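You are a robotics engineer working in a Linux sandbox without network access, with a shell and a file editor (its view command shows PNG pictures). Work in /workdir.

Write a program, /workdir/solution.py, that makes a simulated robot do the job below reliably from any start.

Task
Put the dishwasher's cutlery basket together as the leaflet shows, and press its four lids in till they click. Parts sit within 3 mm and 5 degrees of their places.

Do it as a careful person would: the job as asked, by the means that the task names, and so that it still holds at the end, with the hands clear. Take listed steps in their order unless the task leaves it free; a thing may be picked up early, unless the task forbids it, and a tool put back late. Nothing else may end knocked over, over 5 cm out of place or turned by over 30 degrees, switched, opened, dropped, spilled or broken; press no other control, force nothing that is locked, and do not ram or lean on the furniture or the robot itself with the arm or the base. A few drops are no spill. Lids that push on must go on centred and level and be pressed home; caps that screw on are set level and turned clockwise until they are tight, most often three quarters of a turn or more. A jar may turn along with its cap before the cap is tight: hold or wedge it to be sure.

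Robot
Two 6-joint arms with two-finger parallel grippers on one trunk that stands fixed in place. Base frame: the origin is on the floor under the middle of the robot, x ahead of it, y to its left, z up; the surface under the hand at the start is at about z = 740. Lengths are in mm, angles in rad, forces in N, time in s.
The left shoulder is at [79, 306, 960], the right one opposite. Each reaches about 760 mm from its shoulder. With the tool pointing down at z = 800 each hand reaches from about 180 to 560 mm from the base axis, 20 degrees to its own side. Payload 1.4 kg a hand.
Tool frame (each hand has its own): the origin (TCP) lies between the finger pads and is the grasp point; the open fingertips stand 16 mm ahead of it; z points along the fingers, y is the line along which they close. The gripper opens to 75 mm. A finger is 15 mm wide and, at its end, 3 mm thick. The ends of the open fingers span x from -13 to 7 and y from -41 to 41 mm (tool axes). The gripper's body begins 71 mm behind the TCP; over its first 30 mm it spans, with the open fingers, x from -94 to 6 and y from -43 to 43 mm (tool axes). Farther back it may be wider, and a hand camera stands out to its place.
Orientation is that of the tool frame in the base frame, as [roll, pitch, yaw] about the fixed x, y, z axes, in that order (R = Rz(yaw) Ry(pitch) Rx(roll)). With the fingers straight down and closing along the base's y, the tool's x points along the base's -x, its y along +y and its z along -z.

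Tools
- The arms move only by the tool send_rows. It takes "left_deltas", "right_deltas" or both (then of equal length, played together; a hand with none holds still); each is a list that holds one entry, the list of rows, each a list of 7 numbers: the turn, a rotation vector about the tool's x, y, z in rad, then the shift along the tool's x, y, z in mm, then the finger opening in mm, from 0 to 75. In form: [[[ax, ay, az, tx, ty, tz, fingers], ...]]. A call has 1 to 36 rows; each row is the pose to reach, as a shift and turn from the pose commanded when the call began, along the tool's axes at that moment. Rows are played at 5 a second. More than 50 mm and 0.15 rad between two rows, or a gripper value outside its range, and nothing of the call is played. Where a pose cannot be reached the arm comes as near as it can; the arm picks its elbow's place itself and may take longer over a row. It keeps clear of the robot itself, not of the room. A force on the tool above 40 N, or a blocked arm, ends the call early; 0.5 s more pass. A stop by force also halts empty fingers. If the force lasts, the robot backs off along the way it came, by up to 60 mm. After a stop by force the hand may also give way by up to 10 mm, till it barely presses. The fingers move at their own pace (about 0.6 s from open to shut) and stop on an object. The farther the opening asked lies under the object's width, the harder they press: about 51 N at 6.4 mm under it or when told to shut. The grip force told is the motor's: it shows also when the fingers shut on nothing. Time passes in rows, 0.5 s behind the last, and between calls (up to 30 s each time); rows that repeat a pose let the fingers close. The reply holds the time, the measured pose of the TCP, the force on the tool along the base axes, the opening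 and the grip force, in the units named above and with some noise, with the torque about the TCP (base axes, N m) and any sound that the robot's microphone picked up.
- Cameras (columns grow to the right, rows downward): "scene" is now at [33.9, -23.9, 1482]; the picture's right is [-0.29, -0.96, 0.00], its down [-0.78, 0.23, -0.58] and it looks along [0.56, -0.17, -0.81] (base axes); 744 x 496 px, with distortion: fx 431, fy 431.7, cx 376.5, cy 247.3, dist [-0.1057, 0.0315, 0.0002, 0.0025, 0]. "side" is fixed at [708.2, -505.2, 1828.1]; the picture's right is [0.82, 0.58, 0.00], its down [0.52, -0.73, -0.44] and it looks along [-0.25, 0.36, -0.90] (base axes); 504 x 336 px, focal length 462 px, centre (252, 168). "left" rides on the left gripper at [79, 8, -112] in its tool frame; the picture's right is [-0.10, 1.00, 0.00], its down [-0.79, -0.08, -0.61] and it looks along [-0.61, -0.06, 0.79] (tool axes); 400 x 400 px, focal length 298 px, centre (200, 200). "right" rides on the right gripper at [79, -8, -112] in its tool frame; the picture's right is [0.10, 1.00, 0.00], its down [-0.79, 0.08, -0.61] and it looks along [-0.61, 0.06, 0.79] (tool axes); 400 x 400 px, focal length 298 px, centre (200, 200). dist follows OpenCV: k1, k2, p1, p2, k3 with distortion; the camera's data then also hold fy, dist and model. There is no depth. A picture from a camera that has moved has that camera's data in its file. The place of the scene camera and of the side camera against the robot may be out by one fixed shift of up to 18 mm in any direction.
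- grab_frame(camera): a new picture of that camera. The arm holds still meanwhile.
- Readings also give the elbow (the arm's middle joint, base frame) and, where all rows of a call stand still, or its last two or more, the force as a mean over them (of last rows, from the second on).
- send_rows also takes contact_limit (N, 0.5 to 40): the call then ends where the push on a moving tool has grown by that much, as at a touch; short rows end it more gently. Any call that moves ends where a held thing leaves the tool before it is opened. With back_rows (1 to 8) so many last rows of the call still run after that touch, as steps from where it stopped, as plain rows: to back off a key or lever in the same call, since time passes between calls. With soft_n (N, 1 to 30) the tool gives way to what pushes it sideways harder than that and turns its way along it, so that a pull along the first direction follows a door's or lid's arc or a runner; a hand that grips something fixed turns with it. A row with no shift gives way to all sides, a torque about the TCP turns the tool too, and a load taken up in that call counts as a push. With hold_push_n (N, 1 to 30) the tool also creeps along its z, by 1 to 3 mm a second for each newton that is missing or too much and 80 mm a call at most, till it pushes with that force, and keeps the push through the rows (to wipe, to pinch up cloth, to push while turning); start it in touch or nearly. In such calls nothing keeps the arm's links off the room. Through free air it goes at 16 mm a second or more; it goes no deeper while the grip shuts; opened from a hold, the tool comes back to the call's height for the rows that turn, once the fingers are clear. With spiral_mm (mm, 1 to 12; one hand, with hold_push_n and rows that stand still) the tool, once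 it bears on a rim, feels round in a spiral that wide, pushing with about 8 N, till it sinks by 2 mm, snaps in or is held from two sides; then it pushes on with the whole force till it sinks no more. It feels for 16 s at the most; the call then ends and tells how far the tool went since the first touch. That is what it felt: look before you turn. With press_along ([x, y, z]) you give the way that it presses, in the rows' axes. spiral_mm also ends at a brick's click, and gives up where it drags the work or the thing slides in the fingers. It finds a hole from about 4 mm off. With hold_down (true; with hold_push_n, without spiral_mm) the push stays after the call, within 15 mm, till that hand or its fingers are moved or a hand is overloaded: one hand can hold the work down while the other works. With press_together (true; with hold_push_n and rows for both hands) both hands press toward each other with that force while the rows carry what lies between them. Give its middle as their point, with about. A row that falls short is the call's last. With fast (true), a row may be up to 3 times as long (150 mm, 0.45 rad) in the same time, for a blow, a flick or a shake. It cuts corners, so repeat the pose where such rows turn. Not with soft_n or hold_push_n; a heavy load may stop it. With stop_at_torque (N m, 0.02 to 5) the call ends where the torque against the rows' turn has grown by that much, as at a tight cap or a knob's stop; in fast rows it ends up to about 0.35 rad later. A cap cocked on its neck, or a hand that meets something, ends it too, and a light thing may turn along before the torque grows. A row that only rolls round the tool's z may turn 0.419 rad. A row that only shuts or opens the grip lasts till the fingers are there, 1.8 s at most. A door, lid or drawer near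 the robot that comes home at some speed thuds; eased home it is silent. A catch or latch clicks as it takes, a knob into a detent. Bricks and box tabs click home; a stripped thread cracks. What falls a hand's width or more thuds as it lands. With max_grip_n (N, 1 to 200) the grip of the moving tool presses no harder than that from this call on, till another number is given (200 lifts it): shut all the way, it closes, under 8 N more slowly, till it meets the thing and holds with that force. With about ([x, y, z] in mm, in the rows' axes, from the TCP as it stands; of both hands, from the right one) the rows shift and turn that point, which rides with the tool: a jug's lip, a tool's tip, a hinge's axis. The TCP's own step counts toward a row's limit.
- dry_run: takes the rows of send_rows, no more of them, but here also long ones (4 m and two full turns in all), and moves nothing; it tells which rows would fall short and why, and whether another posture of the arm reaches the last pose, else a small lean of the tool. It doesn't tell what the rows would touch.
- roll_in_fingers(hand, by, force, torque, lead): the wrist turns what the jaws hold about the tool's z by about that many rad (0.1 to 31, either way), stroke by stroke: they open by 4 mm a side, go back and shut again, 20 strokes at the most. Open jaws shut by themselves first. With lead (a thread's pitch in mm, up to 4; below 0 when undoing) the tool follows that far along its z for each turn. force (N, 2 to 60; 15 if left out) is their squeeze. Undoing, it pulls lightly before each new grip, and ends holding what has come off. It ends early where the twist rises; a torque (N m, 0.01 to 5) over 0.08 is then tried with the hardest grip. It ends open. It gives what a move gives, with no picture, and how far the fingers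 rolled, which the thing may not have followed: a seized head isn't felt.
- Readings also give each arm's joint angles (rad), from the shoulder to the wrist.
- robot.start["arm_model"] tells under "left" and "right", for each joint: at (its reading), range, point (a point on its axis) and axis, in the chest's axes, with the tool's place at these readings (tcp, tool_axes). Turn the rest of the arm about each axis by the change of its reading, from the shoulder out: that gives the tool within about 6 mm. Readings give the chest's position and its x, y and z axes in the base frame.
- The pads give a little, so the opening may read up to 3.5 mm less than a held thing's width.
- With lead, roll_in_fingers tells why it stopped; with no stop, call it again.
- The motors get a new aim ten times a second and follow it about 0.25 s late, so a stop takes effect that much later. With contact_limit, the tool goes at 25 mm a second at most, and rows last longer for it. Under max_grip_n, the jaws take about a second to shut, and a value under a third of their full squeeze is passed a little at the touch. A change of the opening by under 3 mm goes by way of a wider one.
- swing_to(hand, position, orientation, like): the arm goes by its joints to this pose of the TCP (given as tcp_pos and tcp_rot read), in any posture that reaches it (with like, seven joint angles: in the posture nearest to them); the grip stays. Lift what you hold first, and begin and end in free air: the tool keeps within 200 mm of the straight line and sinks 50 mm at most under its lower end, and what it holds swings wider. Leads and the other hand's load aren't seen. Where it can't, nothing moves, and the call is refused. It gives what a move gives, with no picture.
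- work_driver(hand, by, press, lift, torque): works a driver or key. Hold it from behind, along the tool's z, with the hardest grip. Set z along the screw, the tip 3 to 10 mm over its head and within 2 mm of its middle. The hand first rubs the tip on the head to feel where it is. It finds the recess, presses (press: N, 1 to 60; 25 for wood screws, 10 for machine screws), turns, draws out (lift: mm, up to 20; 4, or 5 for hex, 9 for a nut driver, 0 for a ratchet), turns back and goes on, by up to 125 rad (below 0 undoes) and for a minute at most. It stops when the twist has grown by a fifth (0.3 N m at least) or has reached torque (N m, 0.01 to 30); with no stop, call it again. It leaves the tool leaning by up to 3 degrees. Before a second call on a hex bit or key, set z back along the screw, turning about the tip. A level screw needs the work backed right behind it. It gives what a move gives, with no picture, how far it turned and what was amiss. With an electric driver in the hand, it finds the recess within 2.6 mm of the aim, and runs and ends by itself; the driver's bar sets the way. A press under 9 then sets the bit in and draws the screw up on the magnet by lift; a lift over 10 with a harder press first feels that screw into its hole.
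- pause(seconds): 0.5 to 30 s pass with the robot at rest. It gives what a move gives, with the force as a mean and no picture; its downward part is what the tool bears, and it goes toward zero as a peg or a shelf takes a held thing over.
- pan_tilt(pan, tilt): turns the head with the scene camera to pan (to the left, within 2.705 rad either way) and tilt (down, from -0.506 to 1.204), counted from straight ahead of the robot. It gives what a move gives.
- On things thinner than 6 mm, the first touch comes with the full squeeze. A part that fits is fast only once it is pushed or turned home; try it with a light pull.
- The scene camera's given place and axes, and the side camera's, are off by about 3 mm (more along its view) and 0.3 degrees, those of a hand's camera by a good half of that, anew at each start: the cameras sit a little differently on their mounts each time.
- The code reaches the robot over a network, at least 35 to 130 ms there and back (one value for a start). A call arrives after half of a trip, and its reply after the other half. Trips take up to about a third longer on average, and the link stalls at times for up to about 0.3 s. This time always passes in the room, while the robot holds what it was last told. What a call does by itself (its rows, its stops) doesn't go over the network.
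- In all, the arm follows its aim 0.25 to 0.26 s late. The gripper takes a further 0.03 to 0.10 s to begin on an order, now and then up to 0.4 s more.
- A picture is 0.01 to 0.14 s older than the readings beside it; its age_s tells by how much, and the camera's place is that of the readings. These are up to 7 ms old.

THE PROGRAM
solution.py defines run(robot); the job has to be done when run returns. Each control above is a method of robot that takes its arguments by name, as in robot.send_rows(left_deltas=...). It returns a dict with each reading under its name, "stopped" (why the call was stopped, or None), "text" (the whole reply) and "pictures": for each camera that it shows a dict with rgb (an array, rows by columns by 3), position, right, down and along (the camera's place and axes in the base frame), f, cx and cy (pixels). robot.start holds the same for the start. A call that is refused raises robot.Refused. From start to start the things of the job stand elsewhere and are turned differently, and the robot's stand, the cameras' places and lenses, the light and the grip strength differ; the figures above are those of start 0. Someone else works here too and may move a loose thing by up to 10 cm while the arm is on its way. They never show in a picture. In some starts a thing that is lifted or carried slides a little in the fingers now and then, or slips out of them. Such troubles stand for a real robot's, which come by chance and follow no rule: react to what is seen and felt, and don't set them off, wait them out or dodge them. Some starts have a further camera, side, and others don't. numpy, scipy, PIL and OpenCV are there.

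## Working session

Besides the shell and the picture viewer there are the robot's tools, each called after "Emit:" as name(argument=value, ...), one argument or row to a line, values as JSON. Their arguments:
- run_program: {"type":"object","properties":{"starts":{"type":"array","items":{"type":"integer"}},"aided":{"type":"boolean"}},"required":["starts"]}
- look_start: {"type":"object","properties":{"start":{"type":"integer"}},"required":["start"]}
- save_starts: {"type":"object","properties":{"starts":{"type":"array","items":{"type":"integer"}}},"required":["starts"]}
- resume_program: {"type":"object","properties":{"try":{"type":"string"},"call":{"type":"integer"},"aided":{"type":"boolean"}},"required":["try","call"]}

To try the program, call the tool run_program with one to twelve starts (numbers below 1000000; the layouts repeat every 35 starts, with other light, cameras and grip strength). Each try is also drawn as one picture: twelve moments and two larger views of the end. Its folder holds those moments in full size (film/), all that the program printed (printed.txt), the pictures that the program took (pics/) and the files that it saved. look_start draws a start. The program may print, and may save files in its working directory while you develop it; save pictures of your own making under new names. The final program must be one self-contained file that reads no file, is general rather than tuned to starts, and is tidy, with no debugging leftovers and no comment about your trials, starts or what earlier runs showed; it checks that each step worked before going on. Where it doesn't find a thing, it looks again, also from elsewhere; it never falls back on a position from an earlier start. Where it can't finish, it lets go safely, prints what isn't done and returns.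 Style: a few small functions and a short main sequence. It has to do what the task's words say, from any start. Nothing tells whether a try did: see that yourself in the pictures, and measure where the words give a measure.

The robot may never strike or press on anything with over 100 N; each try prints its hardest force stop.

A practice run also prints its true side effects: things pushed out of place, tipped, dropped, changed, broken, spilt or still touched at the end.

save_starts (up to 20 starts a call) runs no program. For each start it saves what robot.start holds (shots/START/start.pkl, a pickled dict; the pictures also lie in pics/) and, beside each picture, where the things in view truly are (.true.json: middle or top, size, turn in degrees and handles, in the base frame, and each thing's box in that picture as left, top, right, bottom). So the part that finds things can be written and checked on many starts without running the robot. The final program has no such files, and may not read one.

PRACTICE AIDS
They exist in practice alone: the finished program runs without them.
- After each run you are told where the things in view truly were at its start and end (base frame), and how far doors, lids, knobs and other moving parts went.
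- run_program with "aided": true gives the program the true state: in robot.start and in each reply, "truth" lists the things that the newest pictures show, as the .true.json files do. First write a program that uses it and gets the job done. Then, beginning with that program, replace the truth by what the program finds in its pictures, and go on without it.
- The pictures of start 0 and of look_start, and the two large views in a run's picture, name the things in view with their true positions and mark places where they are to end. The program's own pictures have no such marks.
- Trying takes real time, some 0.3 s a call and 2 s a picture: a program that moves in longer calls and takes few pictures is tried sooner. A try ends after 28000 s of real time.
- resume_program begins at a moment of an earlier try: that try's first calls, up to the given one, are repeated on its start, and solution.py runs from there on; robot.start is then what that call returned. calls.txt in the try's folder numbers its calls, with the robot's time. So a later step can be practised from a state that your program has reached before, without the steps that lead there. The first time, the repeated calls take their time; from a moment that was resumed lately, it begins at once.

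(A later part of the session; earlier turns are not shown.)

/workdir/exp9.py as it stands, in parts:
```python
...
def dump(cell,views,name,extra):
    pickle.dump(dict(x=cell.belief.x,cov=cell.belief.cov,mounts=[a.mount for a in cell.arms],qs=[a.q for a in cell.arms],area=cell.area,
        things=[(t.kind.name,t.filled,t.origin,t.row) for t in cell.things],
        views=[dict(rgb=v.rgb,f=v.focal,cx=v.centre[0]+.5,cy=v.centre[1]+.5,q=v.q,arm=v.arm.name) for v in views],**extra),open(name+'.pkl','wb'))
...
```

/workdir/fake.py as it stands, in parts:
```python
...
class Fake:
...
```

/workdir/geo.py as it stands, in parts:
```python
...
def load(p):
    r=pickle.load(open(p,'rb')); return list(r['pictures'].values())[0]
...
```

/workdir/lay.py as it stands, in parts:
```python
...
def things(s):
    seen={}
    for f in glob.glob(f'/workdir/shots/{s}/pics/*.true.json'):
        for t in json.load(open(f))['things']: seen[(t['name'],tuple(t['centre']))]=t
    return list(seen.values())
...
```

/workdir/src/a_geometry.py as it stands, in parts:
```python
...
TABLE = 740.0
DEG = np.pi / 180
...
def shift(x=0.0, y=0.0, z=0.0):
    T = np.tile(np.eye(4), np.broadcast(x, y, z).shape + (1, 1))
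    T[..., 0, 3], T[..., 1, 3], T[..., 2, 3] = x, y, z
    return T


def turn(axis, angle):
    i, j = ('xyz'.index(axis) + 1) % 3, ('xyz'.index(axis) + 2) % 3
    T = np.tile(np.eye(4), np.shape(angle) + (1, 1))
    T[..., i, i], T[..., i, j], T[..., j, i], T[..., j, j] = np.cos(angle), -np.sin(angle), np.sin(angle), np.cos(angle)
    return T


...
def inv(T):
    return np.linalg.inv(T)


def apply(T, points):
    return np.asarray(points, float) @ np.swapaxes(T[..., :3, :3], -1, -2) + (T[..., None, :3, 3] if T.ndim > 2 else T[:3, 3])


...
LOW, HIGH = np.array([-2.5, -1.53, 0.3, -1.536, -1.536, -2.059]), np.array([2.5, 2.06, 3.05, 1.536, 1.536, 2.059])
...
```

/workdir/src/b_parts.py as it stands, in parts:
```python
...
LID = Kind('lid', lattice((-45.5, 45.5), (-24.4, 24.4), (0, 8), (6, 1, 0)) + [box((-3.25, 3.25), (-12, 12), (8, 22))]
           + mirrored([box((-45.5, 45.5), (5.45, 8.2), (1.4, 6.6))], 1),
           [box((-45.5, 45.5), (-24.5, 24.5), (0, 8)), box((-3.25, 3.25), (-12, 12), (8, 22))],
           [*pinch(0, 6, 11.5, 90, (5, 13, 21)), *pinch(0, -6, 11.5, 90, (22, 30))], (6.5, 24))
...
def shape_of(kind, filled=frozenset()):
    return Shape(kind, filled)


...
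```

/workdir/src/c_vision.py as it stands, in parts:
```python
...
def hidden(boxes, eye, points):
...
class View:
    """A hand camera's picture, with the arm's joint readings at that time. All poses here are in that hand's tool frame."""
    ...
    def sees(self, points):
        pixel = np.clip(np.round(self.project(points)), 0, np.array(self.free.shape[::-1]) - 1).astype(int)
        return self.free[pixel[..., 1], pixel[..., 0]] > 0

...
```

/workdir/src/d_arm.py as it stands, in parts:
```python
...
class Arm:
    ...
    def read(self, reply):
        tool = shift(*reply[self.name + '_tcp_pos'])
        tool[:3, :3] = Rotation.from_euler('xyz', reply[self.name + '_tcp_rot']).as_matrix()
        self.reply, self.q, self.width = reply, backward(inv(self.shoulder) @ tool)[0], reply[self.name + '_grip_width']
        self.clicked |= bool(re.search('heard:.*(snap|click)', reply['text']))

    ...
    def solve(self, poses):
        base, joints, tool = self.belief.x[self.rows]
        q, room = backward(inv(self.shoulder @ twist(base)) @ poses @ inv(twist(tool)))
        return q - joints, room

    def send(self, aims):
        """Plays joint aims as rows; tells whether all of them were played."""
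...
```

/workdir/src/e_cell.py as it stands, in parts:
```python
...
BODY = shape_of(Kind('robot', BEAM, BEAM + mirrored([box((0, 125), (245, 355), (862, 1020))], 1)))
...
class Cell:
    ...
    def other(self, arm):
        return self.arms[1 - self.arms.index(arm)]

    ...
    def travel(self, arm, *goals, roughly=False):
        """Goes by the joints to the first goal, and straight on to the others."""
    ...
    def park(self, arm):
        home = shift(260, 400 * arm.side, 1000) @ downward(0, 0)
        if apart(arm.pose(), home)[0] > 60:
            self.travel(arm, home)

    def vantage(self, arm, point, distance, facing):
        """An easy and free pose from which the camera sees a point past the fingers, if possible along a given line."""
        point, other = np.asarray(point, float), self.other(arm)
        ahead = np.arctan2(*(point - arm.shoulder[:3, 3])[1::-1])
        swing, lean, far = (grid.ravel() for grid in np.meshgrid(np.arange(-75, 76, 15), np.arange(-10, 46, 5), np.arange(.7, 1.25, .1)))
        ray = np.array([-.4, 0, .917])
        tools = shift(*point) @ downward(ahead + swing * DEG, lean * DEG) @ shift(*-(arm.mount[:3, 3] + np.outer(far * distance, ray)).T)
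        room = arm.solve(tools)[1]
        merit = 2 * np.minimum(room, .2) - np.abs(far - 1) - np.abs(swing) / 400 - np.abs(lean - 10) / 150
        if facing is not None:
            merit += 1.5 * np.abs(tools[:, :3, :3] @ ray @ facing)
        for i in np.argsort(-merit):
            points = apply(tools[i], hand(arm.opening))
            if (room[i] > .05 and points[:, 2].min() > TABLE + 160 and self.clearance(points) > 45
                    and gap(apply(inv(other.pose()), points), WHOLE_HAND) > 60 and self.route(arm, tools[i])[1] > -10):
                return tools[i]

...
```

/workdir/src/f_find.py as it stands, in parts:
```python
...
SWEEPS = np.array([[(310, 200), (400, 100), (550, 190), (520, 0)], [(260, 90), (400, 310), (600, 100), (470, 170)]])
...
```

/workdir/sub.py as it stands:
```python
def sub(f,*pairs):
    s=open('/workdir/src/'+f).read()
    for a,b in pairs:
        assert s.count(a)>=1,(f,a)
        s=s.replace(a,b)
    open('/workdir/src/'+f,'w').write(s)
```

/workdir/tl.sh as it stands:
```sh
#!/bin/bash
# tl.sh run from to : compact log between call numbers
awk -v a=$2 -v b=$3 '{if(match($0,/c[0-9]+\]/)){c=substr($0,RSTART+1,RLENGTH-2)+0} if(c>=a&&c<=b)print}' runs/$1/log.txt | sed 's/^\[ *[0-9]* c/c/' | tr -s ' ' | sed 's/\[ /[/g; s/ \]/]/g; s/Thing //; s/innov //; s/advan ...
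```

```bash
cd /workdir && ./tl.sh 043_start68 0 38 140; cat sv.py mp.py; diff old/src_039/f_find.py src/f_find.py | head -120
```

```text
c0] travel right [260. -400. 1000.] [180. 0. 180.] spare 58.1
c1] travel left [211.8 231.2 986.8] [180. 5. 158.2] spare 27.9
c3] travel left [289.4 156.3 976.9] [180. 10. 149.5] spare 22.8
c5] travel left [427.5 209.8 976.9] [180. 10. 167.3] spare 41.8
c7] travel left [395.3 72.4 965.2] [-180. 15. 146.9] spare 148.7
c9] see#1 left lid s 10.2 q 0.51 [-0.2 -0.56 -1.76 -1.45 1.64 4.22]
c9] found lid [238.2 24.2 740.] [-0. -0. -13.7] 10 0.51
c9] see#3 left lid s 2.0 q 0.07 [0.67 -0.04 -1.51 -1.08 10.11 -2.29]
c9] travel left [260. 400. 1000.] [180. 0. 180.] spare 58.3
c10] travel right [211.2 -230.7 986.2] [-180. 5. -158.2] spare 27.4
c12] travel right [288.8 -156. 976.2] [-180. 10. -149.5] spare 22.9
c14] travel right [427. -209.3 976.2] [180. 10. -167.4] spare 39.0
c16] travel right [394.7 -72. 964.5] [-180. 15. -146.9] spare 148.4
c18] see#12 right lid s 6.1 q 0.4 [-0.54 1.62 1.27 -20. -0.84 -4.94]
c18] found lid [224.6 -209.9 740.] [0. 0. 38.4] 16 0.6
c18] see#15 right lid s 11.5 q 0.51 [0.12 -0.11 -1.17 0.59 0.38 0.32]
c18] found lid [222.1 -91.9 740.] [0. -0. 40.8] 11 0.51
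c18] see#16 right lid s 10.8 q 0.5 [-0.02 0.12 0.75 -7.98 -1.69 0.04]
c18] see#23 left basket s 42.3 q 0.27 [0.35 1.4 2.13 3.35 7.96 -2.67]
c18] see#24 right basket s 13.5 q 0.2 [1.3 0.12 4.15 8.61 8.68 -5.12]
c18] see#25 left basket s 3.9 q 0.03 [-0.45 0.07 0.92 55.95 -12.89 0.39]
c18] see#26 right basket s 6.0 q 0.04 [0.12 -0.27 3.28 -47.7 1.8 0.2]
c18] see#29 left basket s 4.9 q 0.05 [-0.76 -0.18 1.44 -2.26 -13.5 -0.02]
c18] see#30 right basket s 6.4 q 0.04 [-0.34 -0.12 -4.83 -42.74 -3.9 -0.24]
c18] see#31 left basket s 3.1 q 0.02 [0.01 0.71 6.65 -1.49 1.7 -2.65]
c18] see#32 right basket s 2.2 q 0.01 [0.19 -0.22 -0.54 47.85 1.22 4.03]
c18] found basket [443.2 -47. 740.] [0. 0. 61.9] 42 0.27
c18] see#37 left basket s 43.3 q 0.27 [-0.06 0.43 -0.1 -0.33 -0.3 -0.35]
c18] see#38 right basket s 13.1 q 0.2 [1.49 0.01 1.64 3.23 0.89 -5.37]
c18] see#40 left rack s 20.4 q 0.74 [-0. -0.01 1.75 0.44 1.85 -0.89]
c18] see#44 right rack s 6.0 q 0.1 [-0.07 -0.07 -0.62 0.62 27.95 0.7]
c18] see#47 left rack s 3.5 q 0.09 [-0.22 0.12 -0.5 -3.9 27.34 -1.07]
c18] see#48 right rack s 4.8 q 0.13 [-0. 0.06 0.64 -0.61 7.96 -0.09]
c18] see#51 left rack s 3.3 q 0.11 [-0.01 0.02 0.27 -4.96 1.01 -0.18]
c18] found rack [323.3 205.4 740.] [0. 0. -16.3] 20 0.74
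c18] see#52 left rack s 20.3 q 0.73 [-0. 0. 0. 0.03 -0.01 -0.06]
c18] see#53 right stand s 13.4 q 0.46 [0.15 0.02 -1.99 9.16 -2.7 -0.48]
c18] see#61 left stand s 1.4 q 0.03 [-0.05 0.02 1.56 4.83 -6.18 0.12]
c18] see#62 right stand s 1.5 q 0.04 [0.07 -0.01 -0.71 3.73 12.88 0.04]
c18] see#63 left stand s 2.4 q 0.04 [0. -0.02 -4.52 -0.15 3.12 0.16]
c18] see#64 right stand s 7.0 q 0.24 [-0.01 -0.03 0.76 -3.58 0.08 -0.18]
c18] found stand [404.5 -223.2 740.] [-0. 0. -8.1] 24 1.08
c18] see#65 left stand s 13.9 q 0.38 [0.04 0.06 -0.02 -1.03 -0.57 -0.57]
c18] see#66 right stand s 13.7 q 0.47 [0.14 0.07 -0.02 -0.61 -0.46 -0.88]
c18] travel right [260. -400. 1000.] [180. 0. 180.] spare 52.7
c19] travel left [183. 160.2 985.7] [-180. 5. 133.6] spare 26.9
c21] travel left [275.3 299. 975.7] [-180. 10. -178.3] spare 13.3
c23] travel left [461.5 143.4 963.9] [180. 15. 159.7] spare 13.9
c25] travel left [348.7 200.7 975.7] [180. 10. 162.4] spare 75.0
c27] see#68 left lid s 8.5 q 0.57 [-0.21 -0.1 0.01 0.43 -1.72 1.04]
c27] see#71 left rack s 31.1 q 0.68 [-0.18 0.11 -0.24 -0.13 -2.93 -1.22]
c27] see#73 left lid s 1.5 q 0.11 [0.09 0.04 3.94 3.97 -0.1 -0.7]
c27] see#74 left basket s 23.1 q 0.24 [0.02 0.1 0.38 2.45 -0.37 -0.38]
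c27] travel left [260. 400. 1000.] [180. 0. 180.] spare 56.6
c28] travel right [184.1 -158.7 987.1] [-180. 5. -133.6] spare 28.3
c30] travel right [277.1 -298.7 977.3] [180. 10. 178.3] spare 15.5
c32] travel right [462.8 -142.7 965.6] [-180. 15. -159.7] spare 14.1
c34] travel right [350.2 -200. 977.3] [-180. 10. -162.4] spare 47.2
c36] see#75 right lid s 5.3 q 0.39 [0.05 0.06 0.07 -1. 0.75 0.17]
c36] see#78 right basket s 12.0 q 0.18 [0.21 -0.17 -0.13 -2.16 3.26 -1.99]
c36] see#79 right stand s 14.5 q 0.67 [-0.03 -0.02 0.11 0.68 -0.26 0.38]
c36] see#80 right lid s 1.8 q 0.23 [0.01 0. -4.73 -4.07 2.05 -0.08]
c36] see#83 right stand s 17.6 q 0.37 [-0.51 -0.78 -0.61 4.04 -0.84 -4.86]
c36] see#84 right lid s 1.4 q 0.2 [-0.01 0. 0.21 -0.1 -0.99 0.09]
c36] see#87 right basket s 21.9 q 0.19 [0.28 -0.11 -0.02 0.23 -1.3 -0.45]
c36] see#88 right stand s 20.8 q 0.62 [0.04 0.13 -0.27 -1.17 -0.38 1.89]
c36] TROUBLE the lid was not found
c36] travel right [260. -400. 1000.] [180. 0. 180.] spare 47.3
c37] travel left [210.9 231.7 985.8] [180. 5. 158.2] spare 26.9
# sv.py run n1 n2 ... [k=..] overlay of saved fits
from core import *
import sys,types
def load(run,n):
    d=pickle.load(open(f'/workdir/runs/{run}/s{int(n):03d}.pkl','rb'))
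    v=View(dict(rgb=d['rgb'],f=d['focal'],cx=d['centre'][0]+.5,cy=d['centre'][1]+.5),types.SimpleNamespace(q=0,mount=d['mount'],width=d['width']))
    return d,v,shape_of(K[d['kind']],d['filled']),[(shape_of(K[n],f),T) for n,f,T in d['others']]
if __name__=='__main__':
    run=sys.argv[1];ims=[]
    for n in sys.argv[2:]:
        raw=n.endswith('r');d,v,sh,oth=load(run,n.rstrip('r'))
        im=draw(v,[] if raw else [(sh,d['pose'])],k=1.6,others=oth);im=np.ascontiguousarray(im);cv2.putText(im,n,(5,15),0,.5,(255,0,0));ims.append(im)
    while len(ims)%2: ims.append(ims[0]*0)
    save('v/sv.png',np.vstack([np.hstack(ims[i:i+2]) for i in range(0,len(ims),2)]))
# mp.py run a b [max]: montage of a try's hand pictures numbered a..b
import cv2,glob,numpy as np,sys,os
num=lambda f:int(os.path.basename(f).split('_')[0])
fs=sorted([f for f in glob.glob(f'runs/{sys.argv[1]}/pics/*.png') if 'scene' not in f and 'side' not in f],key=num)
fs=[f for f in fs if int(sys.argv[2])<=num(f)<=int(sys.argv[3])][:int(sys.argv[4]) if sys.argv[4:] else 12]
ims=[]
for f in fs:
    im=cv2.imread(f);im=np.ascontiguousarray((255*(im/255.)**.7).astype(np.uint8)[:310]);cv2.putText(im,os.path.basename(f),(5,15),0,.5,(0,0,255));ims.append(im)
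while len(ims)%4: ims.append(ims[0]*0)
cv2.imwrite('v/a.png',np.vstack([np.hstack(ims[i:i+4]) for i in range(0,len(ims),4)]))
6c6,7
< SWEEPS = [(310, 200), (400, 100), (550, 190), (520, 0)], [(260, 90), (400, 310), (600, 100), (470, 170)]
---
> SWEEPS = np.array([[(310, 200), (400, 100), (550, 190), (520, 0)], [(260, 90), (400, 310), (600, 100), (470, 170)]])
> NEARBY = np.array([(0, -20), (-70, 40), (50, -90)])
11c12
<     """A function that tells how much a view shows blue (for a lid) or lattice at some points, from -1 to 1, and whether it shows them."""
---
>     """A function that tells for some points how much a view looks like a kind there, from -1 to 1, and whether it shows them."""
14c15
<         for solid in thing.shape.solids:
---
>         for solid in thing.shape.solids[int(kind in PLATES and thing.kind in (RACK, STAND)):]:
17c18
<     cue = np.dstack([view.blue if kind is LID else view.busy, free])
---
>     cue = np.dstack([view.blue if kind is LID else view.dark if kind in PLATES else view.busy, free])
49c50
< def candidates(cell, views, thing, area, count):
---
> def candidates(cell, views, thing, area):
57c58,86
<     return [place for place in shift(x[i, j], y[i, j], TABLE) @ turn('z', turns[k] * 6 * DEG) if vacant(cell, thing.kind, place)][:count]
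---
>     places = shift(x[i, j], y[i, j], TABLE) @ turn('z', turns[k] * 6 * DEG)
>     return [place for place in places if vacant(cell, thing.kind, place)][:5 if thing.kind is LID else 7]
> 
> 
> def tumbles(cell, views, plate, count=20000):
>     """The likeliest poses of a plate that has tipped over where it fell: random ones are improved, and the poorer ones dropped."""
>     random, kind, last = np.random.default_rng(cell.setbacks), plate.kind, upright(plate.pose())
>     seen, spots = [cues(cell, view, kind) for view in views], random.uniform(-1, 1, (900, 3)) * (kind.half[0] + 12, 0, 110)
>     gaps = gap(spots[:, None] + kind.middle, np.array(kind.boxes))
>     on, around = spots[gaps < 1.5][:90], spots[np.abs(gaps - 8) < 3][:90]
> 
>     def merit(poses):
>         fill, rim = (np.mean([cue(apply(poses, points)).prod(-1).mean(-1) for cue in seen], 0) for points in (on, around))
>         sunk = np.maximum(TABLE - apply(poses, on)[..., 2].min(1), 0)
>         return fill - .4 * rim - sunk / 30 - (apart(poses, last)[0] / (200 + 30 * cell.setbacks)) ** 4
>     poses = last @ shift(*random.normal(0, 45 + 10 * cell.setbacks, (2, count))) @ twist(random.normal(size=(count, 6)) * (0, .15, .5, 0, 0, 0))
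>     poses = poses @ turn('x', random.uniform(-1.8, 1.8, count))
>     poses = shift(z=TABLE - apply(poses, on)[..., 2].min(1) + random.exponential(15, count)) @ poses
>     poses = poses[np.argsort(-merit(poses))[:300]]
>     for size in np.geomspace(.8, .08, 30):
>         trials = poses[:, None] @ twist(random.normal(size=(len(poses), 12, 6)) * size * np.outer(np.arange(12) > 0, [.25] * 3 + [15] * 3))
>         merits = merit(trials.reshape(-1, 4, 4)).reshape(-1, 12)
>         poses = trials[np.arange(len(poses)), merits.argmax(1)][np.argsort(-merits.max(1))[:int(.96 * len(poses))]]
>     picks = []
>     for pose in poses:
>         if all(apart(way, pose)[0] > 12 or apart(way, pose)[1] > 15 for way in both_ways(np.reshape(picks, (-1, 4, 4)))):
>             picks.append(pose)
>     slots = [t.pose() @ seat for t in cell.things for i, (k, seat) in enumerate(t.kind.seats) if k is kind and i not in t.filled]
>     return [*picks[:10] @ shift(*-kind.middle), *slots]
63,66c92,95
<     for place in candidates(cell, views, thing, area, 5 if thing.kind is LID else 7):
<         thing.put(place, resting(5, 7))
<         nearest = sorted(views, key=lambda view: apart(view.tool(), place)[0] / 2000 - view.share(thing))
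<         fits = [(cell.match(view, thing, 1, thing.kind.repeats), view) for view in nearest[:2] if view.share(thing) > .6]
---
>     for place in tumbles(cell, views, thing) if thing.kind in PLATES else candidates(cell, views, thing, area):
>         thing.put(place, 5, 7)
>         nearest = sorted(views, key=lambda view: apart(view.tool(), place)[0] / 2000 - view.share(thing) * view.broadside(thing))
>         fits = [(cell.match(view, thing, 1 + 3 * (thing.kind in PLATES), thing.kind.repeats), view) for view in nearest[:2] if view.share(thing) > .6]
70c99
<     thing.put(last, resting(10, 30))
---
>     thing.put(last)
73c102
<         thing.put(upright(view.tool() @ found.pose), resting(10, 30))
---
>         thing.put(view.tool() @ found.pose)
93,98c122,125
<     views, rounds = [], [([[(x, y * arm.side) for x, y in sweep] for arm in cell.arms], BENCH) for sweep in SWEEPS]
<     if cell.area is not None:
<         last = cell.missing[0].pose()[:2, 3]
<         rounds.insert(0, ([[last, last + (-60, 60 * arm.side)] for arm in cell.arms], last + [[-150], [150]]))
<     for points, area in rounds:
<         for arm, aims in zip(cell.arms, points):
---
>     views, last = [], cell.missing[0].pose()[:2, 3]
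>     rounds = [(last, NEARBY + 12 * cell.whim(3, 2), last + [[-150], [150]])] if cell.area is not None else []
>     for middle, aims, area in rounds + [(0, sweep, BENCH) for sweep in SWEEPS]:
>         for arm in cell.arms:
101,102c128,129
<                 fresh = [view for aim in aims if (view := cell.glance(arm, (*aim, TABLE), 400))]
<                 if len(fresh) > 2:
---
>                 fresh = [view for aim in aims * (1, arm.side) + middle if (view := cell.glance(arm, (*aim, TABLE), 400))]
>                 if len(fresh) > 2 and area is BENCH:
```

```bash
cd /workdir && python3 mp.py 043_start68 0 36 16
```

```text
(no output)
```

View /workdir/v/a.png

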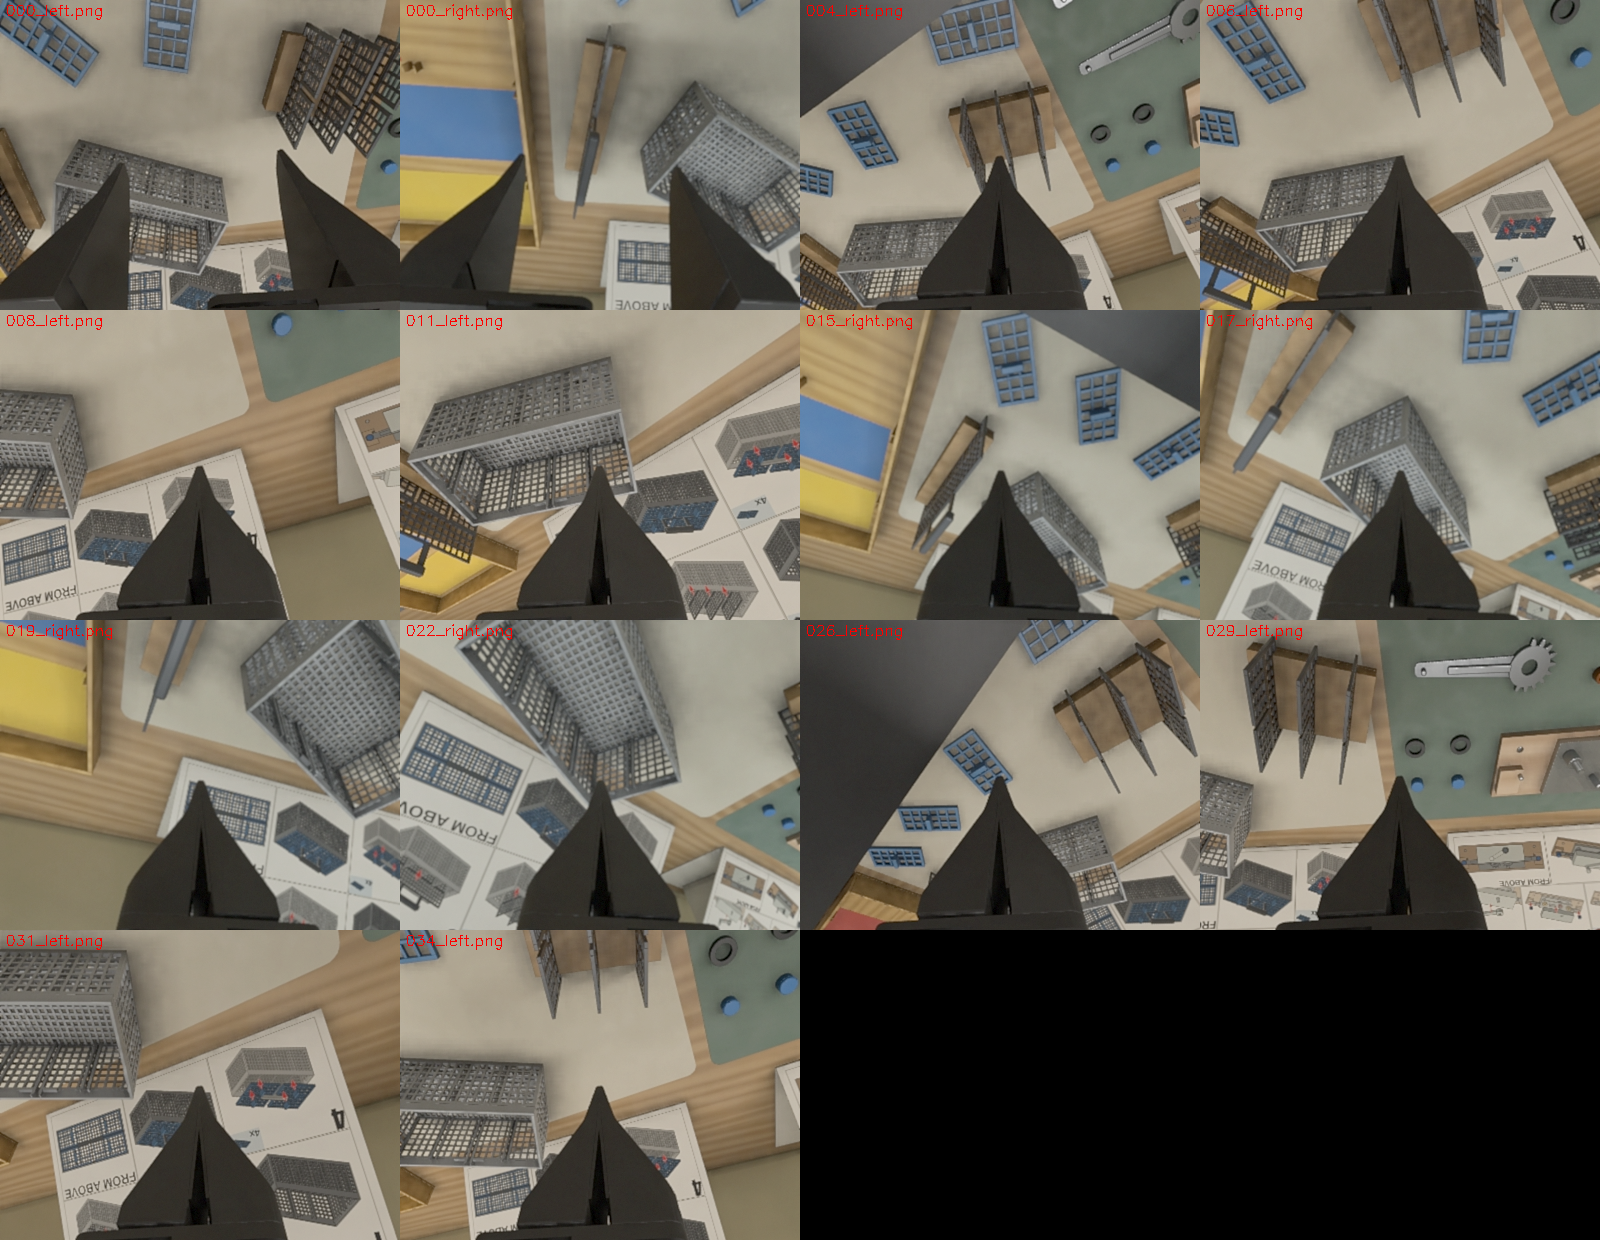

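```bash
cd /workdir && cat core.py sr.py fake.py fk.sh; python3 -c "
import json
t=json.load(open('truth.json'));print(type(t),len(t));k=list(t)[0] if isinstance(t,dict) else 0;print(str(t[k])[:600])"
```

```text
import glob
for f in sorted(glob.glob('/workdir/src/[a-y]_*.py'))+['/workdir/devtools.py']: exec(compile(open(f).read(),f,'exec'))
K={k.name:k for k in (BASKET,RACK,STAND,LID,DIVIDER,HANDLE)}
# survey replay: cached views of earlier runs
import os
os.environ['OPENBLAS_NUM_THREADS']='1'
from sv import *
import core,glob,re,json
from lay import things
cv2.setNumThreads(1)
core.SHOW=lambda *a:None
lines=[];core.LOG=lambda *a:lines.append(' '.join(map(str,a)))
def pic(f):
    j=json.load(open(f));j['rgb']=cv2.imread(f[:-4]+'png')[...,::-1].copy();return j
def allruns():
    seen={}
    for r in sorted(glob.glob('runs/0[2-9]*')):
        if len(glob.glob(r+'/pics/*_right.json'))>4 and os.path.exists(r+'/pics/004_left.json'): seen[r.split('start')[1]]=r
    return sorted(seen.values())
def setup(r):
    n=int(r.split('start')[1])
    st=pickle.load(open(f'/workdir/shots/{n%35}/start.pkl','rb'))
    cell=Cell(types.SimpleNamespace(start=st));m0={a.name:a.mount.copy() for a in cell.arms}
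    files={h:[f for f in sorted(glob.glob(r+f'/pics/*_{h}.json')) if '000_' not in f][:4] for h in ('left','right')}
    def glance(arm,*a):
        if not files[arm.name]: return None
        p=pic(files[arm.name].pop(0));T=shift(*p['position']);T[:3,:3]=Rotation.from_matrix(np.c_[p['right'],p['down'],p['along']]).as_matrix()
        arm.q=backward(inv(arm.shoulder)@T@inv(m0[arm.name]))[0];arm.width=.2
        return View(p,arm)
    cell.glance=glance;cell.park=lambda a:None
    lay=things(n%35);tr=lambda n:[true_pose(t) for t in lay if n in t['name']]
    T={LID:tr('basket lid'),BASKET:tr('cutlery basket'),RACK:[shift(z=-6)@sorted(tr('basket divider'),key=lambda T:T[1,3])[1]],STAND:[shift(z=-6)@tr('basket handle')[0]]}
    return cell,T
def error(T,kind,pose):
    d,a=apart(both_ways(np.array(T[kind])),pose);i=np.argmin(d+a);return d[i],a[i],i//2
def test(r):
    lines.clear();cell,T=setup(r);t=time.time()
    try: survey(cell)
    except Trouble as e: pass
    err=[];sc=[l.split()[-2:] for l in lines if l.startswith('found')]
    for th,s in zip(cell.things,sc):
        d,a,i=error(T,th.kind,th.pose())
        if th.kind is not LID or d>20: err.append(f'{th.kind.name[0]}:{d:.0f}/{a:.0f}(s{s[0]} q{s[1]})'+'!!!'*int(d>25))
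    return ' '.join([r[14:],'%.0fs'%(time.time()-t),*err,*['MISSING '+m.kind.name for m in cell.missing]])
def stage(r):
    """state after the lids' search"""
    f=f'/tmp/stage_{r[5:]}.pkl';cell,T=setup(r);views=[]
    for arm in cell.arms:
        fresh=[cell.glance(arm) for _ in range(4)];arm.align(fresh);views+=fresh
        if not os.path.exists(f): study(cell,fresh,BENCH)
    if not os.path.exists(f): pickle.dump((cell.belief.x,cell.belief.cov,[(t.row,t.origin) for t in cell.things]),open(f,'wb'))
    else:
        cell.belief.x,cell.belief.cov,th=pickle.load(open(f,'rb'))
        for row,origin in th:
            t=next(t for t in cell.missing if t.row==row);t.origin=origin;cell.missing.remove(t);cell.things.append(t)
    return cell,T,views
def pmap(f,items):
    with multiprocessing.Pool(2) as p: return list(p.imap(f,items))
if __name__=='__main__':
    print('\n'.join(pmap(test,sys.argv[1:] or allruns())))
import os
os.environ['OPENBLAS_NUM_THREADS']='1'
from core import *
import core,sys,json,re
from lay import things
class Fake:
    class Refused(Exception): pass
    def __init__(s,n):
        s.start=pickle.load(open(f'/workdir/shots/{n}/start.pkl','rb'));s.r=dict(s.start);s.rows=0;s.w=3
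    def send_rows(s,**k):
        for key,v in k.items():
            h=key.split('_')[0];row=v[0][-1];s.rows+=len(v[0])
            T=shift(*s.r[h+'_tcp_pos']);T[:3,:3]=Rotation.from_euler('xyz',s.r[h+'_tcp_rot']).as_matrix()
            T=T@twist(row[:6]);s.r[h+'_tcp_pos']=T[:3,3];s.r[h+'_tcp_rot']=Rotation.from_matrix(T[:3,:3]).as_euler('xyz');s.r[h+'_grip_width']=max(row[6],s.w)
        s.r['stopped']=None;s.r["text"]="heard: click";return dict(s.r)
lines=[]
def _log(*a):
    lines.append(" ".join(map(str,a)))
    pass
core.LOG=_log;core.print=lambda *a:lines.append('P '+' '.join(map(str,a)))
core.Cell.see=lambda *a:True
core.study=lambda *a:None
core.Arm.look=lambda s:1
core.Cell.approach=lambda s,arm,thing,goal:s.descend(arm,goal) or 1
_g=core.grasp
def g(cell,arm,part,grip):
    arm.robot.w=width_at(part.kind,grip);return _g(cell,arm,part,grip)
def _survey(cell): cell.things+=cell.missing;cell.missing=[]
core.survey=_survey
_fetch=core.fetch
def move(cell,t,rng):
    old=t.pose()
    for _ in range(50):
        a=rng.uniform(0,6.28);T=shift(*rng.uniform(40,100)*np.array([np.cos(a),np.sin(a)]))@old@turn('z',rng.normal()*.2)
        if inside(cell.area+[[-5,-30],[15,30]],t.kind,T) and min(min(spacing(t.kind,T,o.kind,[o.pose()]),spacing(o.kind,o.pose(),t.kind,[T])) for o in cell.things if o is not t)>15: t.put(T,resting(1,1));lines.append('P moved '+t.kind.name+str(len(cell.basket.filled)));break
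def f(cell,kind):
    rng=cell.rng
    if cell.seed:
        b=cell.basket;b.put(b.pose()@shift(*rng.normal(size=2)*3)@turn('z',rng.normal()*.025),resting(1,1))
        for a in cell.arms: cell.belief.x[a.rows[1]]+=rng.normal(size=6)*[.002,.002,.002,.006,.006,.006]
    if 1<cell.seed<100 and len(cell.basket.filled)==cell.when:
        cell.when=-1
        c=cell.all(LID) if kind is LID and rng.random()<.8 else [cell.basket] if rng.random()<.6 else cell.all(RACK if kind is DIVIDER else STAND)
        move(cell,c[rng.integers(len(c))],rng)
    _fetch(cell,kind)
core.fetch=f
core.grasp=g
_Cell=Cell
def setup(n,seed=0):
    robot=Fake(n);cell=_Cell(robot)
    for a in cell.arms: a.follow=(lambda a:lambda path,push=None:a.send(np.clip(path,LOW+.03,HIGH-.03)))(a)
    lay=things(n);tr=lambda n:[true_pose(t) for t in lay if n in t['name']]
    rng=np.random.default_rng(seed*100+n);off=shift(*rng.normal(size=2)*8*(seed>0))
    for t,T in zip(cell.missing,tr('cutlery basket')+[shift(z=-6)@sorted(tr('basket divider'),key=lambda T:T[1,3])[1],shift(z=-6)@tr('basket handle')[0]]+tr('basket lid')): t.put(off@T,resting(1,1))
    if seed:
        for a in cell.arms: cell.belief.x[a.rows[1]]=rng.normal(size=6)*[.012,.012,.012,.035,.035,.035]
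    cell.things,cell.missing=cell.missing,[]
    pts=np.vstack([footprint(t.kind,t.pose()) for t in cell.things])[:,:2];cell.area=np.array([pts.min(0),pts.max(0)])
    cell.rng,cell.seed,cell.when=rng,seed,rng.integers(8)
    return robot,cell
if __name__=='__main__':
  seed=int(sys.argv[1])
  for n in (list(map(int,sys.argv[2:])) or range(35)):
    lines.clear();robot,cell=setup(n,seed);t=time.time();core.Cell=lambda r:cell
    try: core.run(robot)
    except Exception as e: print(n,traceback.format_exc()[-600:]);break
    sp=[float(l.split()[-1]) for l in lines if l.startswith('travel')]
    P=[l[2:] for l in lines if l.startswith('P ')];P=sorted(set(P),key=P.index)
    if len(sys.argv)<4 or any('not put' in p or 'troub' in p for p in P) or sum(l.startswith('drag ') for l in lines)>2 or min(sp)<-10: print(n,[p for p in P if 'together' not in p] or 'ok',f'{time.time()-t:.0f}s',[l.split()[1][0]+' %s,%s,%s>%s,%s,%s n%s e%s'%tuple(re.findall(r'-?[0-9]+[.]?[0-9]*',l)[i].rstrip('.') for i in (0,1,5,6,7,11,12,13)) for l in lines if l.startswith('drag ')],'aside',sum(l.startswith('aside') for l in lines),'rooms',min([float(l.split()[-1]) for l in lines if l.startswith('plan')] or [0]),'spare',min(sp or [0]),flush=True)
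    open(f'/tmp/fake{n}.log','w').write('\n'.join(lines))
(python3 fake.py $1 $(seq 0 17) > /tmp/f1 2>&1 & python3 fake.py $1 $(seq 18 34) > /tmp/f2 2>&1; wait; cat /tmp/f1 /tmp/f2 | tr -s ' ' | cut -c1-200)
<class 'list'> 35
[{'name': 'dishwasher cutlery basket', 'centre': [560.0, -107.0, 787.0], 'size': [202.0, 110.0, 95.0], 'yaw': -95.0, 'tilt': 0, 'foot_top_z': [740.0, 835.0]}, {'name': 'basket divider', 'centre': [535.0, 136.0, 787.0], 'size': [103.0, 3.0, 83.0], 'yaw': 9.0, 'tilt': 0, 'foot_top_z': [746.0, 829.0], 'box': [3, 208, 49, 267]}, {'name': 'basket divider', 'centre': [542.0, 97.0, 787.0], 'size': [103.0, 3.0, 83.0], 'yaw': 9.0, 'tilt': 0, 'foot_top_z': [746.0, 829.0], 'box': [0, 212, 31, 282]}, {'name': 'basket divider', 'centre': [548.0, 57.0, 787.0], 'size': [103.0, 3.0, 83.0], 'yaw': 9.0, 'tilt':
```

```bash
cd /workdir && sed -i 's/resting(1,1)/1,1/g' fake.py && cat > cov.py <<'E'
from fake import *
def views(sweep,robot,cell):
    out=[]
    for arm in cell.arms:
        cell.park(cell.other(arm))
        for aim in np.array(sweep)*(1,arm.side):
            arm.opening=0.
            tool=cell.vantage(arm,(*aim,TABLE),400,None)
            if tool is None: print('none',arm.name,aim);continue
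            cell.travel(arm,tool,roughly=True);arm.width=.2
            out.append(View(robot.start['pictures'][arm.name],arm))
    return out
def cover(vs,x,y):
    best=1
    for a in (0,45,90,135):
        pts=apply(shift(x,y,TABLE)@turn('z',a*DEG),shape_of(LID).skin);b=0
        for v in vs:
            eye=(v.tool()@v.mount)[:3,3]
            d=np.linalg.norm(eye-(x,y,TABLE))
            if d<520: b=max(b,(v.sees(apply(inv(v.tool()),pts))&~hidden(BODY.boxes,eye,pts)).mean())
        best=min(best,b)
    return best
def show(*sweeps):
    robot=Fake(33);cell=Cell(robot)
    for a in cell.arms: a.follow=(lambda a:lambda path,push=None:a.send(np.clip(path,LOW+.03,HIGH-.03)))(a)
    vs=[views(s,robot,cell) for s in sweeps]
    for x in range(190,660,30):
        print(x,' | '.join(''.join(str(min(9,int(10*cover(v,x,y)))).replace('9','.') for y in range(0,420,20)) for v in vs+[sum(vs,[])]))
if __name__=='__main__':
    show(*SWEEPS)
    L=np.array([t['centre'][:2] for n in range(35) for t in things(n) if 'basket lid' in t['name']]);print(L.min(0),L.max(0));print(sorted(map(tuple,L[L[:,0]<235].astype(int).tolist()),key=lambda p:abs(p[1])))
E
python3 cov.py
```

```text
190 666666666666543210000 | 666666666542000000000 | 666666666666543210000
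220 ............876643210 | .........875310000000 | ............876643210
250 ...............876542 | 7778......87643332222 | ...............876542
280 ..................775 | 33578......8777766666 | ..................776
310 ........88.........86 | 67788.............888 | ....................8
340 .........88........86 | 88................... | .....................
370 ...................86 | ..................... | .....................
400 ...................76 | ..................... | .....................
430 ...................76 | ................8.... | .....................
460 ...................75 | ..................... | .....................
490 ...................75 | ..................8.. | .....................
520 ...................75 | ..................78. | ...................8.
550 ...................75 | ..................77. | ...................7.
580 ...................76 | ..................763 | ...................76
610 ........877........86 | ..................763 | ...................86
640 ........8678.......87 | 88................000 | ...................87
[ 205. -321.] [603. 333.]
[(223, 34), (233, -96), (233, -134), (209, -135), (231, 149), (213, 196), (231, -214), (205, 223), (221, -239), (228, -269)]
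```

```bash
cd /workdir && cat > t44.py <<'E'
from cov import *
show([(270, 210), (400, 100), (550, 190), (520, 0)],[(220, 70), (240,310), (440, 320), (620, 100), (470, 170)])
print()
show([(250, 200), (370, 70), (510, 230), (540, 30)],[(200, 70), (220,300), (400, 320), (620, 120), (430, 150)])
E
python3 t44.py
```

```text
190 554322222222222222222 | 455555566666666666666 | 555555566666666666666
220 887666666666666666666 | 357888888888888888888 | 887888888888888888888
250 ....88888888888888888 | 3578..........888.... | ..............888....
280 ..................... | 468.........876577... | .....................
310 .........87778....... | 67..........7666567.. | ............78.......
340 .........8775678..... | 8..........888888878. | ...........8888......
370 ...........877577...0 | ..................... | .....................
400 .............87567000 | ..................... | .....................
430 ..............8632000 | ..................... | .....................
460 ..............8665421 | ..................... | .....................
490 ................87753 | ..................8.. | ..................8..
520 ...................75 | ..................7.. | .....................
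550 ...................75 | ..................77. | ...................8.
580 ...................76 | ..................778 | ...................78
610 ........877........86 | ..................763 | ...................86
640 ........8678.......87 | ..................000 | ...................87

190 777776533200000000000 | 123455555555555555555 | 777776555555555555555
220 .....8777544444444444 | 346777888888877778888 | .....8888888877778888
250 .........877777777777 | 568..........87778... | .............87778...
280 ..........888........ | 88..........87776678. | .....................
310 .........75577....... | ...................8. | .....................
340 .........876567.....0 | ..................... | .....................
370 ...........875678.000 | ..................... | .....................
400 ............877665432 | ..................... | .....................
430 ...............887776 | .................8... | .................8...
460 ....................8 | .................78.. | .....................
490 ..................... | .................778. | .....................
520 ..................... | .................757. | .....................
550 ..........878........ | ................87567 | .....................
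580 ..........8778....... | ................87420 | .....................
610 57........8667....... | ................83000 | .....................
640 67........7657....... | ...............863100 | .....................
```

```bash
cd /workdir && cat sub.py && python3 - <<'E'
from sub import sub
sub('src/e_cell.py',("""        if facing is not None:
            merit +=""","""        merit -= hidden(BODY.boxes, point - (50, 0, 0), (tools @ arm.mount)[:, :3, 3])
        if facing is not None:
            merit +="""))
E
cat > t44.py <<'E'
from cov import *
show([(310, 200), (400, 100), (550, 190), (520, 0)],[(230, 70), (230,270), (420, 320), (620, 100), (430, 150)])
print()
show([(280, 210), (380, 90), (520, 220), (530, 0)],[(220, 90), (220,300), (400, 320), (620, 120), (430, 150)])
E
python3 t44.py
```

```text
def sub(f,*pairs):
    s=open('/workdir/src/'+f).read()
    for a,b in pairs:
        assert s.count(a)>=1,(f,a)
        s=s.replace(a,b)
    open('/workdir/src/'+f,'w').write(s)
190 666666666666543210000 | 556666666666666666666 | 666666666666666666666
220 ............876643210 | 567888888887778888888 | ............878888888
250 ...............876542 | 78........87788...... | .....................
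280 ..................775 | 8..........76578..... | .....................
310 ........88.........86 | ............7778..... | .....................
340 .........88........86 | ..................... | .....................
370 ...................86 | ..................... | .....................
400 ...................76 | ..................... | .....................
430 ...................76 | ..................... | .....................
460 ...................75 | .................8... | .....................
490 ...................75 | .................78.. | .....................
520 ...................75 | .................778. | ...................8.
550 ...................75 | ................87578 | ...................78
580 ...................76 | ................87467 | ...................77
610 ........877........86 | ................80000 | ...................86
640 ........8678.......87 | ..............7631000 | ...................87

190 777655555555555543210 | 444555555555555555555 | 777655555555555555555
220 ..8877777777777777653 | 235677888888877778888 | ..8877888888877778888
250 ..................876 | 56778........87778... | .....................
280 .........8..........7 | 88..........87776678. | .....................
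310 .........77.........7 | ...................8. | .....................
340 ..........88........7 | ..................... | .....................
370 ...................87 | ..................... | .....................
400 ...................87 | ..................... | .....................
430 ...................87 | .................8... | .....................
460 ....................7 | .................78.. | .....................
490 ....................8 | .................778. | .....................
520 ....................8 | .................757. | .....................
550 ..................... | ................87567 | .....................
580 ............8........ | ................87420 | .....................
610 8.......87557........ | ................83000 | .....................
640 ........874478....... | ...............863100 | .....................Traceback (most recent call last):
  File "<stdin>", line 2, in <module>
  File "/workdir/sub.py", line 2, in sub
    s=open('/workdir/src/'+f).read()
      ~~~~^^^^^^^^^^^^^^^^^^^
FileNotFoundError: [Errno 2] No such file or directory: '/workdir/src/src/e_cell.py'
```

```bash
cd /workdir && python3 - <<'E'
from sub import sub
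sub('e_cell.py',("""        if facing is not None:
            merit +=""","""        merit -= hidden(BODY.boxes, point - (50, 0, 0), (tools @ arm.mount)[:, :3, 3])
        if facing is not None:
            merit +="""))
E
python3 t44.py | awk '{ if ($1<=400 || NF==0) print}'
```

```text
190 666666666666543210000 | 567777777667777777777 | 667777777667777777777
220 ............876643210 | 568......8.....888888 | ...............888888
250 ...............876542 | 567...........8765555 | ...............876555
280 ..................775 | 88............7544444 | ..................775
310 ........88.........86 | ..............8777777 | ...................87
340 .........88........86 | ..................... | .....................
370 ...................86 | ..................... | .....................
400 ...................76 | ..................... | .....................

190 777655555555555543210 | 345677777767777777655 | 777677777767777777655
220 ..8877777777777777653 | 3458......7.....87655 | ..88......8.....87655
250 ..................876 | 5678......8....875322 | ..................876
280 .........8..........7 | 88.............876666 | ....................7
310 .........77.........7 | ...................88 | .....................
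340 ..........88........7 | ..................... | .....................
370 ...................87 | ..................... | .....................
400 ...................87 | ..................... | .....................
```

```bash
cd /workdir && cat > t45.py <<'E'
from cov import *
robot=Fake(33);cell=Cell(robot)
for a in cell.arms: a.follow=(lambda a:lambda path,push=None:a.send(np.clip(path,LOW+.03,HIGH-.03)))(a)
arm=cell.arms[0];cell.park(cell.arms[1]);arm.opening=0.
X,Y,A=np.meshgrid(np.arange(190,640,15),np.arange(-380,381,20),np.array([0,45,90,135])*DEG,indexing='ij')
pts=apply((shift(X,Y,TABLE)@turn('z',A)).reshape(-1,4,4),shape_of(LID).skin[::3])
C={}
for x in range(200,640,20):
  for y in range(0,380,20):
    tool=cell.vantage(arm,(x,y,TABLE),400,None)
    if tool is None: continue
    arm.q=arm.solve(tool)[0];arm.width=.2
    v=View(robot.start['pictures']['left'],arm);eye=(v.tool()@v.mount)[:3,3];P=pts.reshape(-1,3)
    c=(v.sees(apply(inv(v.tool()),P))&~hidden(BODY.boxes,eye,P)).reshape(*X.shape,-1).mean(-1)*(np.hypot(np.hypot(X-eye[0],Y-eye[1]),eye[2]-TABLE)<500)
    C[x,y]=np.maximum(c,c[:,::-1][:,:,[0,3,2,1]])
    arm.read(robot.start)
pickle.dump((X,Y,C),open('/tmp/cov.pkl','wb'))
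for y in (80,200,300): print(y,[(x,np.round(Rotation.from_matrix(cell.vantage(arm,(x,y,TABLE),400,None)[:3,:3]).as_euler('xyz',degrees=True)[1:]).tolist()) for x in range(200,320,20)])
E
python3 t45.py
cat > t46.py <<'E'
import pickle,numpy as np
X,Y,C=pickle.load(open('/tmp/cov.pkl','rb'))
W=(abs(Y)<=340)*(X<=610)*np.where(X<200,.5,1)
def loss(a): return (W*np.clip(.92-np.max([C[k] for k in a],0),0,1)**2).sum()
def opt(fixed,n):
    rng=np.random.default_rng(0);ks=list(C);best=None
    for _ in range(3):
        a=[ks[i] for i in rng.integers(len(ks),size=n)]
        for _ in range(3):
            for i in range(n):
                base=np.max([C[k] for k in fixed+a[:i]+a[i+1:]],0)
                a[i]=min(ks,key=lambda k:(W*np.clip(.92-np.maximum(base,C[k]),0,1)**2).sum())
        if best is None or loss(fixed+a)<loss(fixed+best): best=list(a)
    return best,loss(fixed+best)
old=[(300,200),(400,100),(540,180),(520,0)]
print(loss(old));print(opt([],4));print(opt([],5));print(opt(old,1));print(opt(old,2));print(opt(old,4))
E
python3 t46.py
```

```text
80 [(200, [5.0, 122.0]), (220, [5.0, 111.0]), (240, [5.0, 129.0]), (260, [5.0, 132.0]), (280, [5.0, 135.0]), (300, [5.0, 138.0])]
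200 [(200, [10.0, -141.0]), (220, [10.0, 88.0]), (240, [-5.0, 151.0]), (260, [10.0, 108.0]), (280, [5.0, 156.0]), (300, [5.0, 157.0])]
300 [(200, [-10.0, -150.0]), (220, [0.0, -105.0]), (240, [-5.0, 180.0]), (260, [-5.0, 180.0]), (280, [10.0, -135.0]), (300, [10.0, -150.0])]
23.397556122448982
([(460, 160), (260, 220), (600, 220), (220, 240)], np.float64(0.9316244897959194))
([(480, 180), (620, 0), (260, 220), (220, 320), (320, 120)], np.float64(0.5236836734693885))
([(260, 240)], np.float64(2.4164010204081654))
([(260, 220), (280, 340)], np.float64(1.0150204081632666))
([(260, 220), (220, 320), (440, 60), (300, 80)], np.float64(0.4540122448979597))
```

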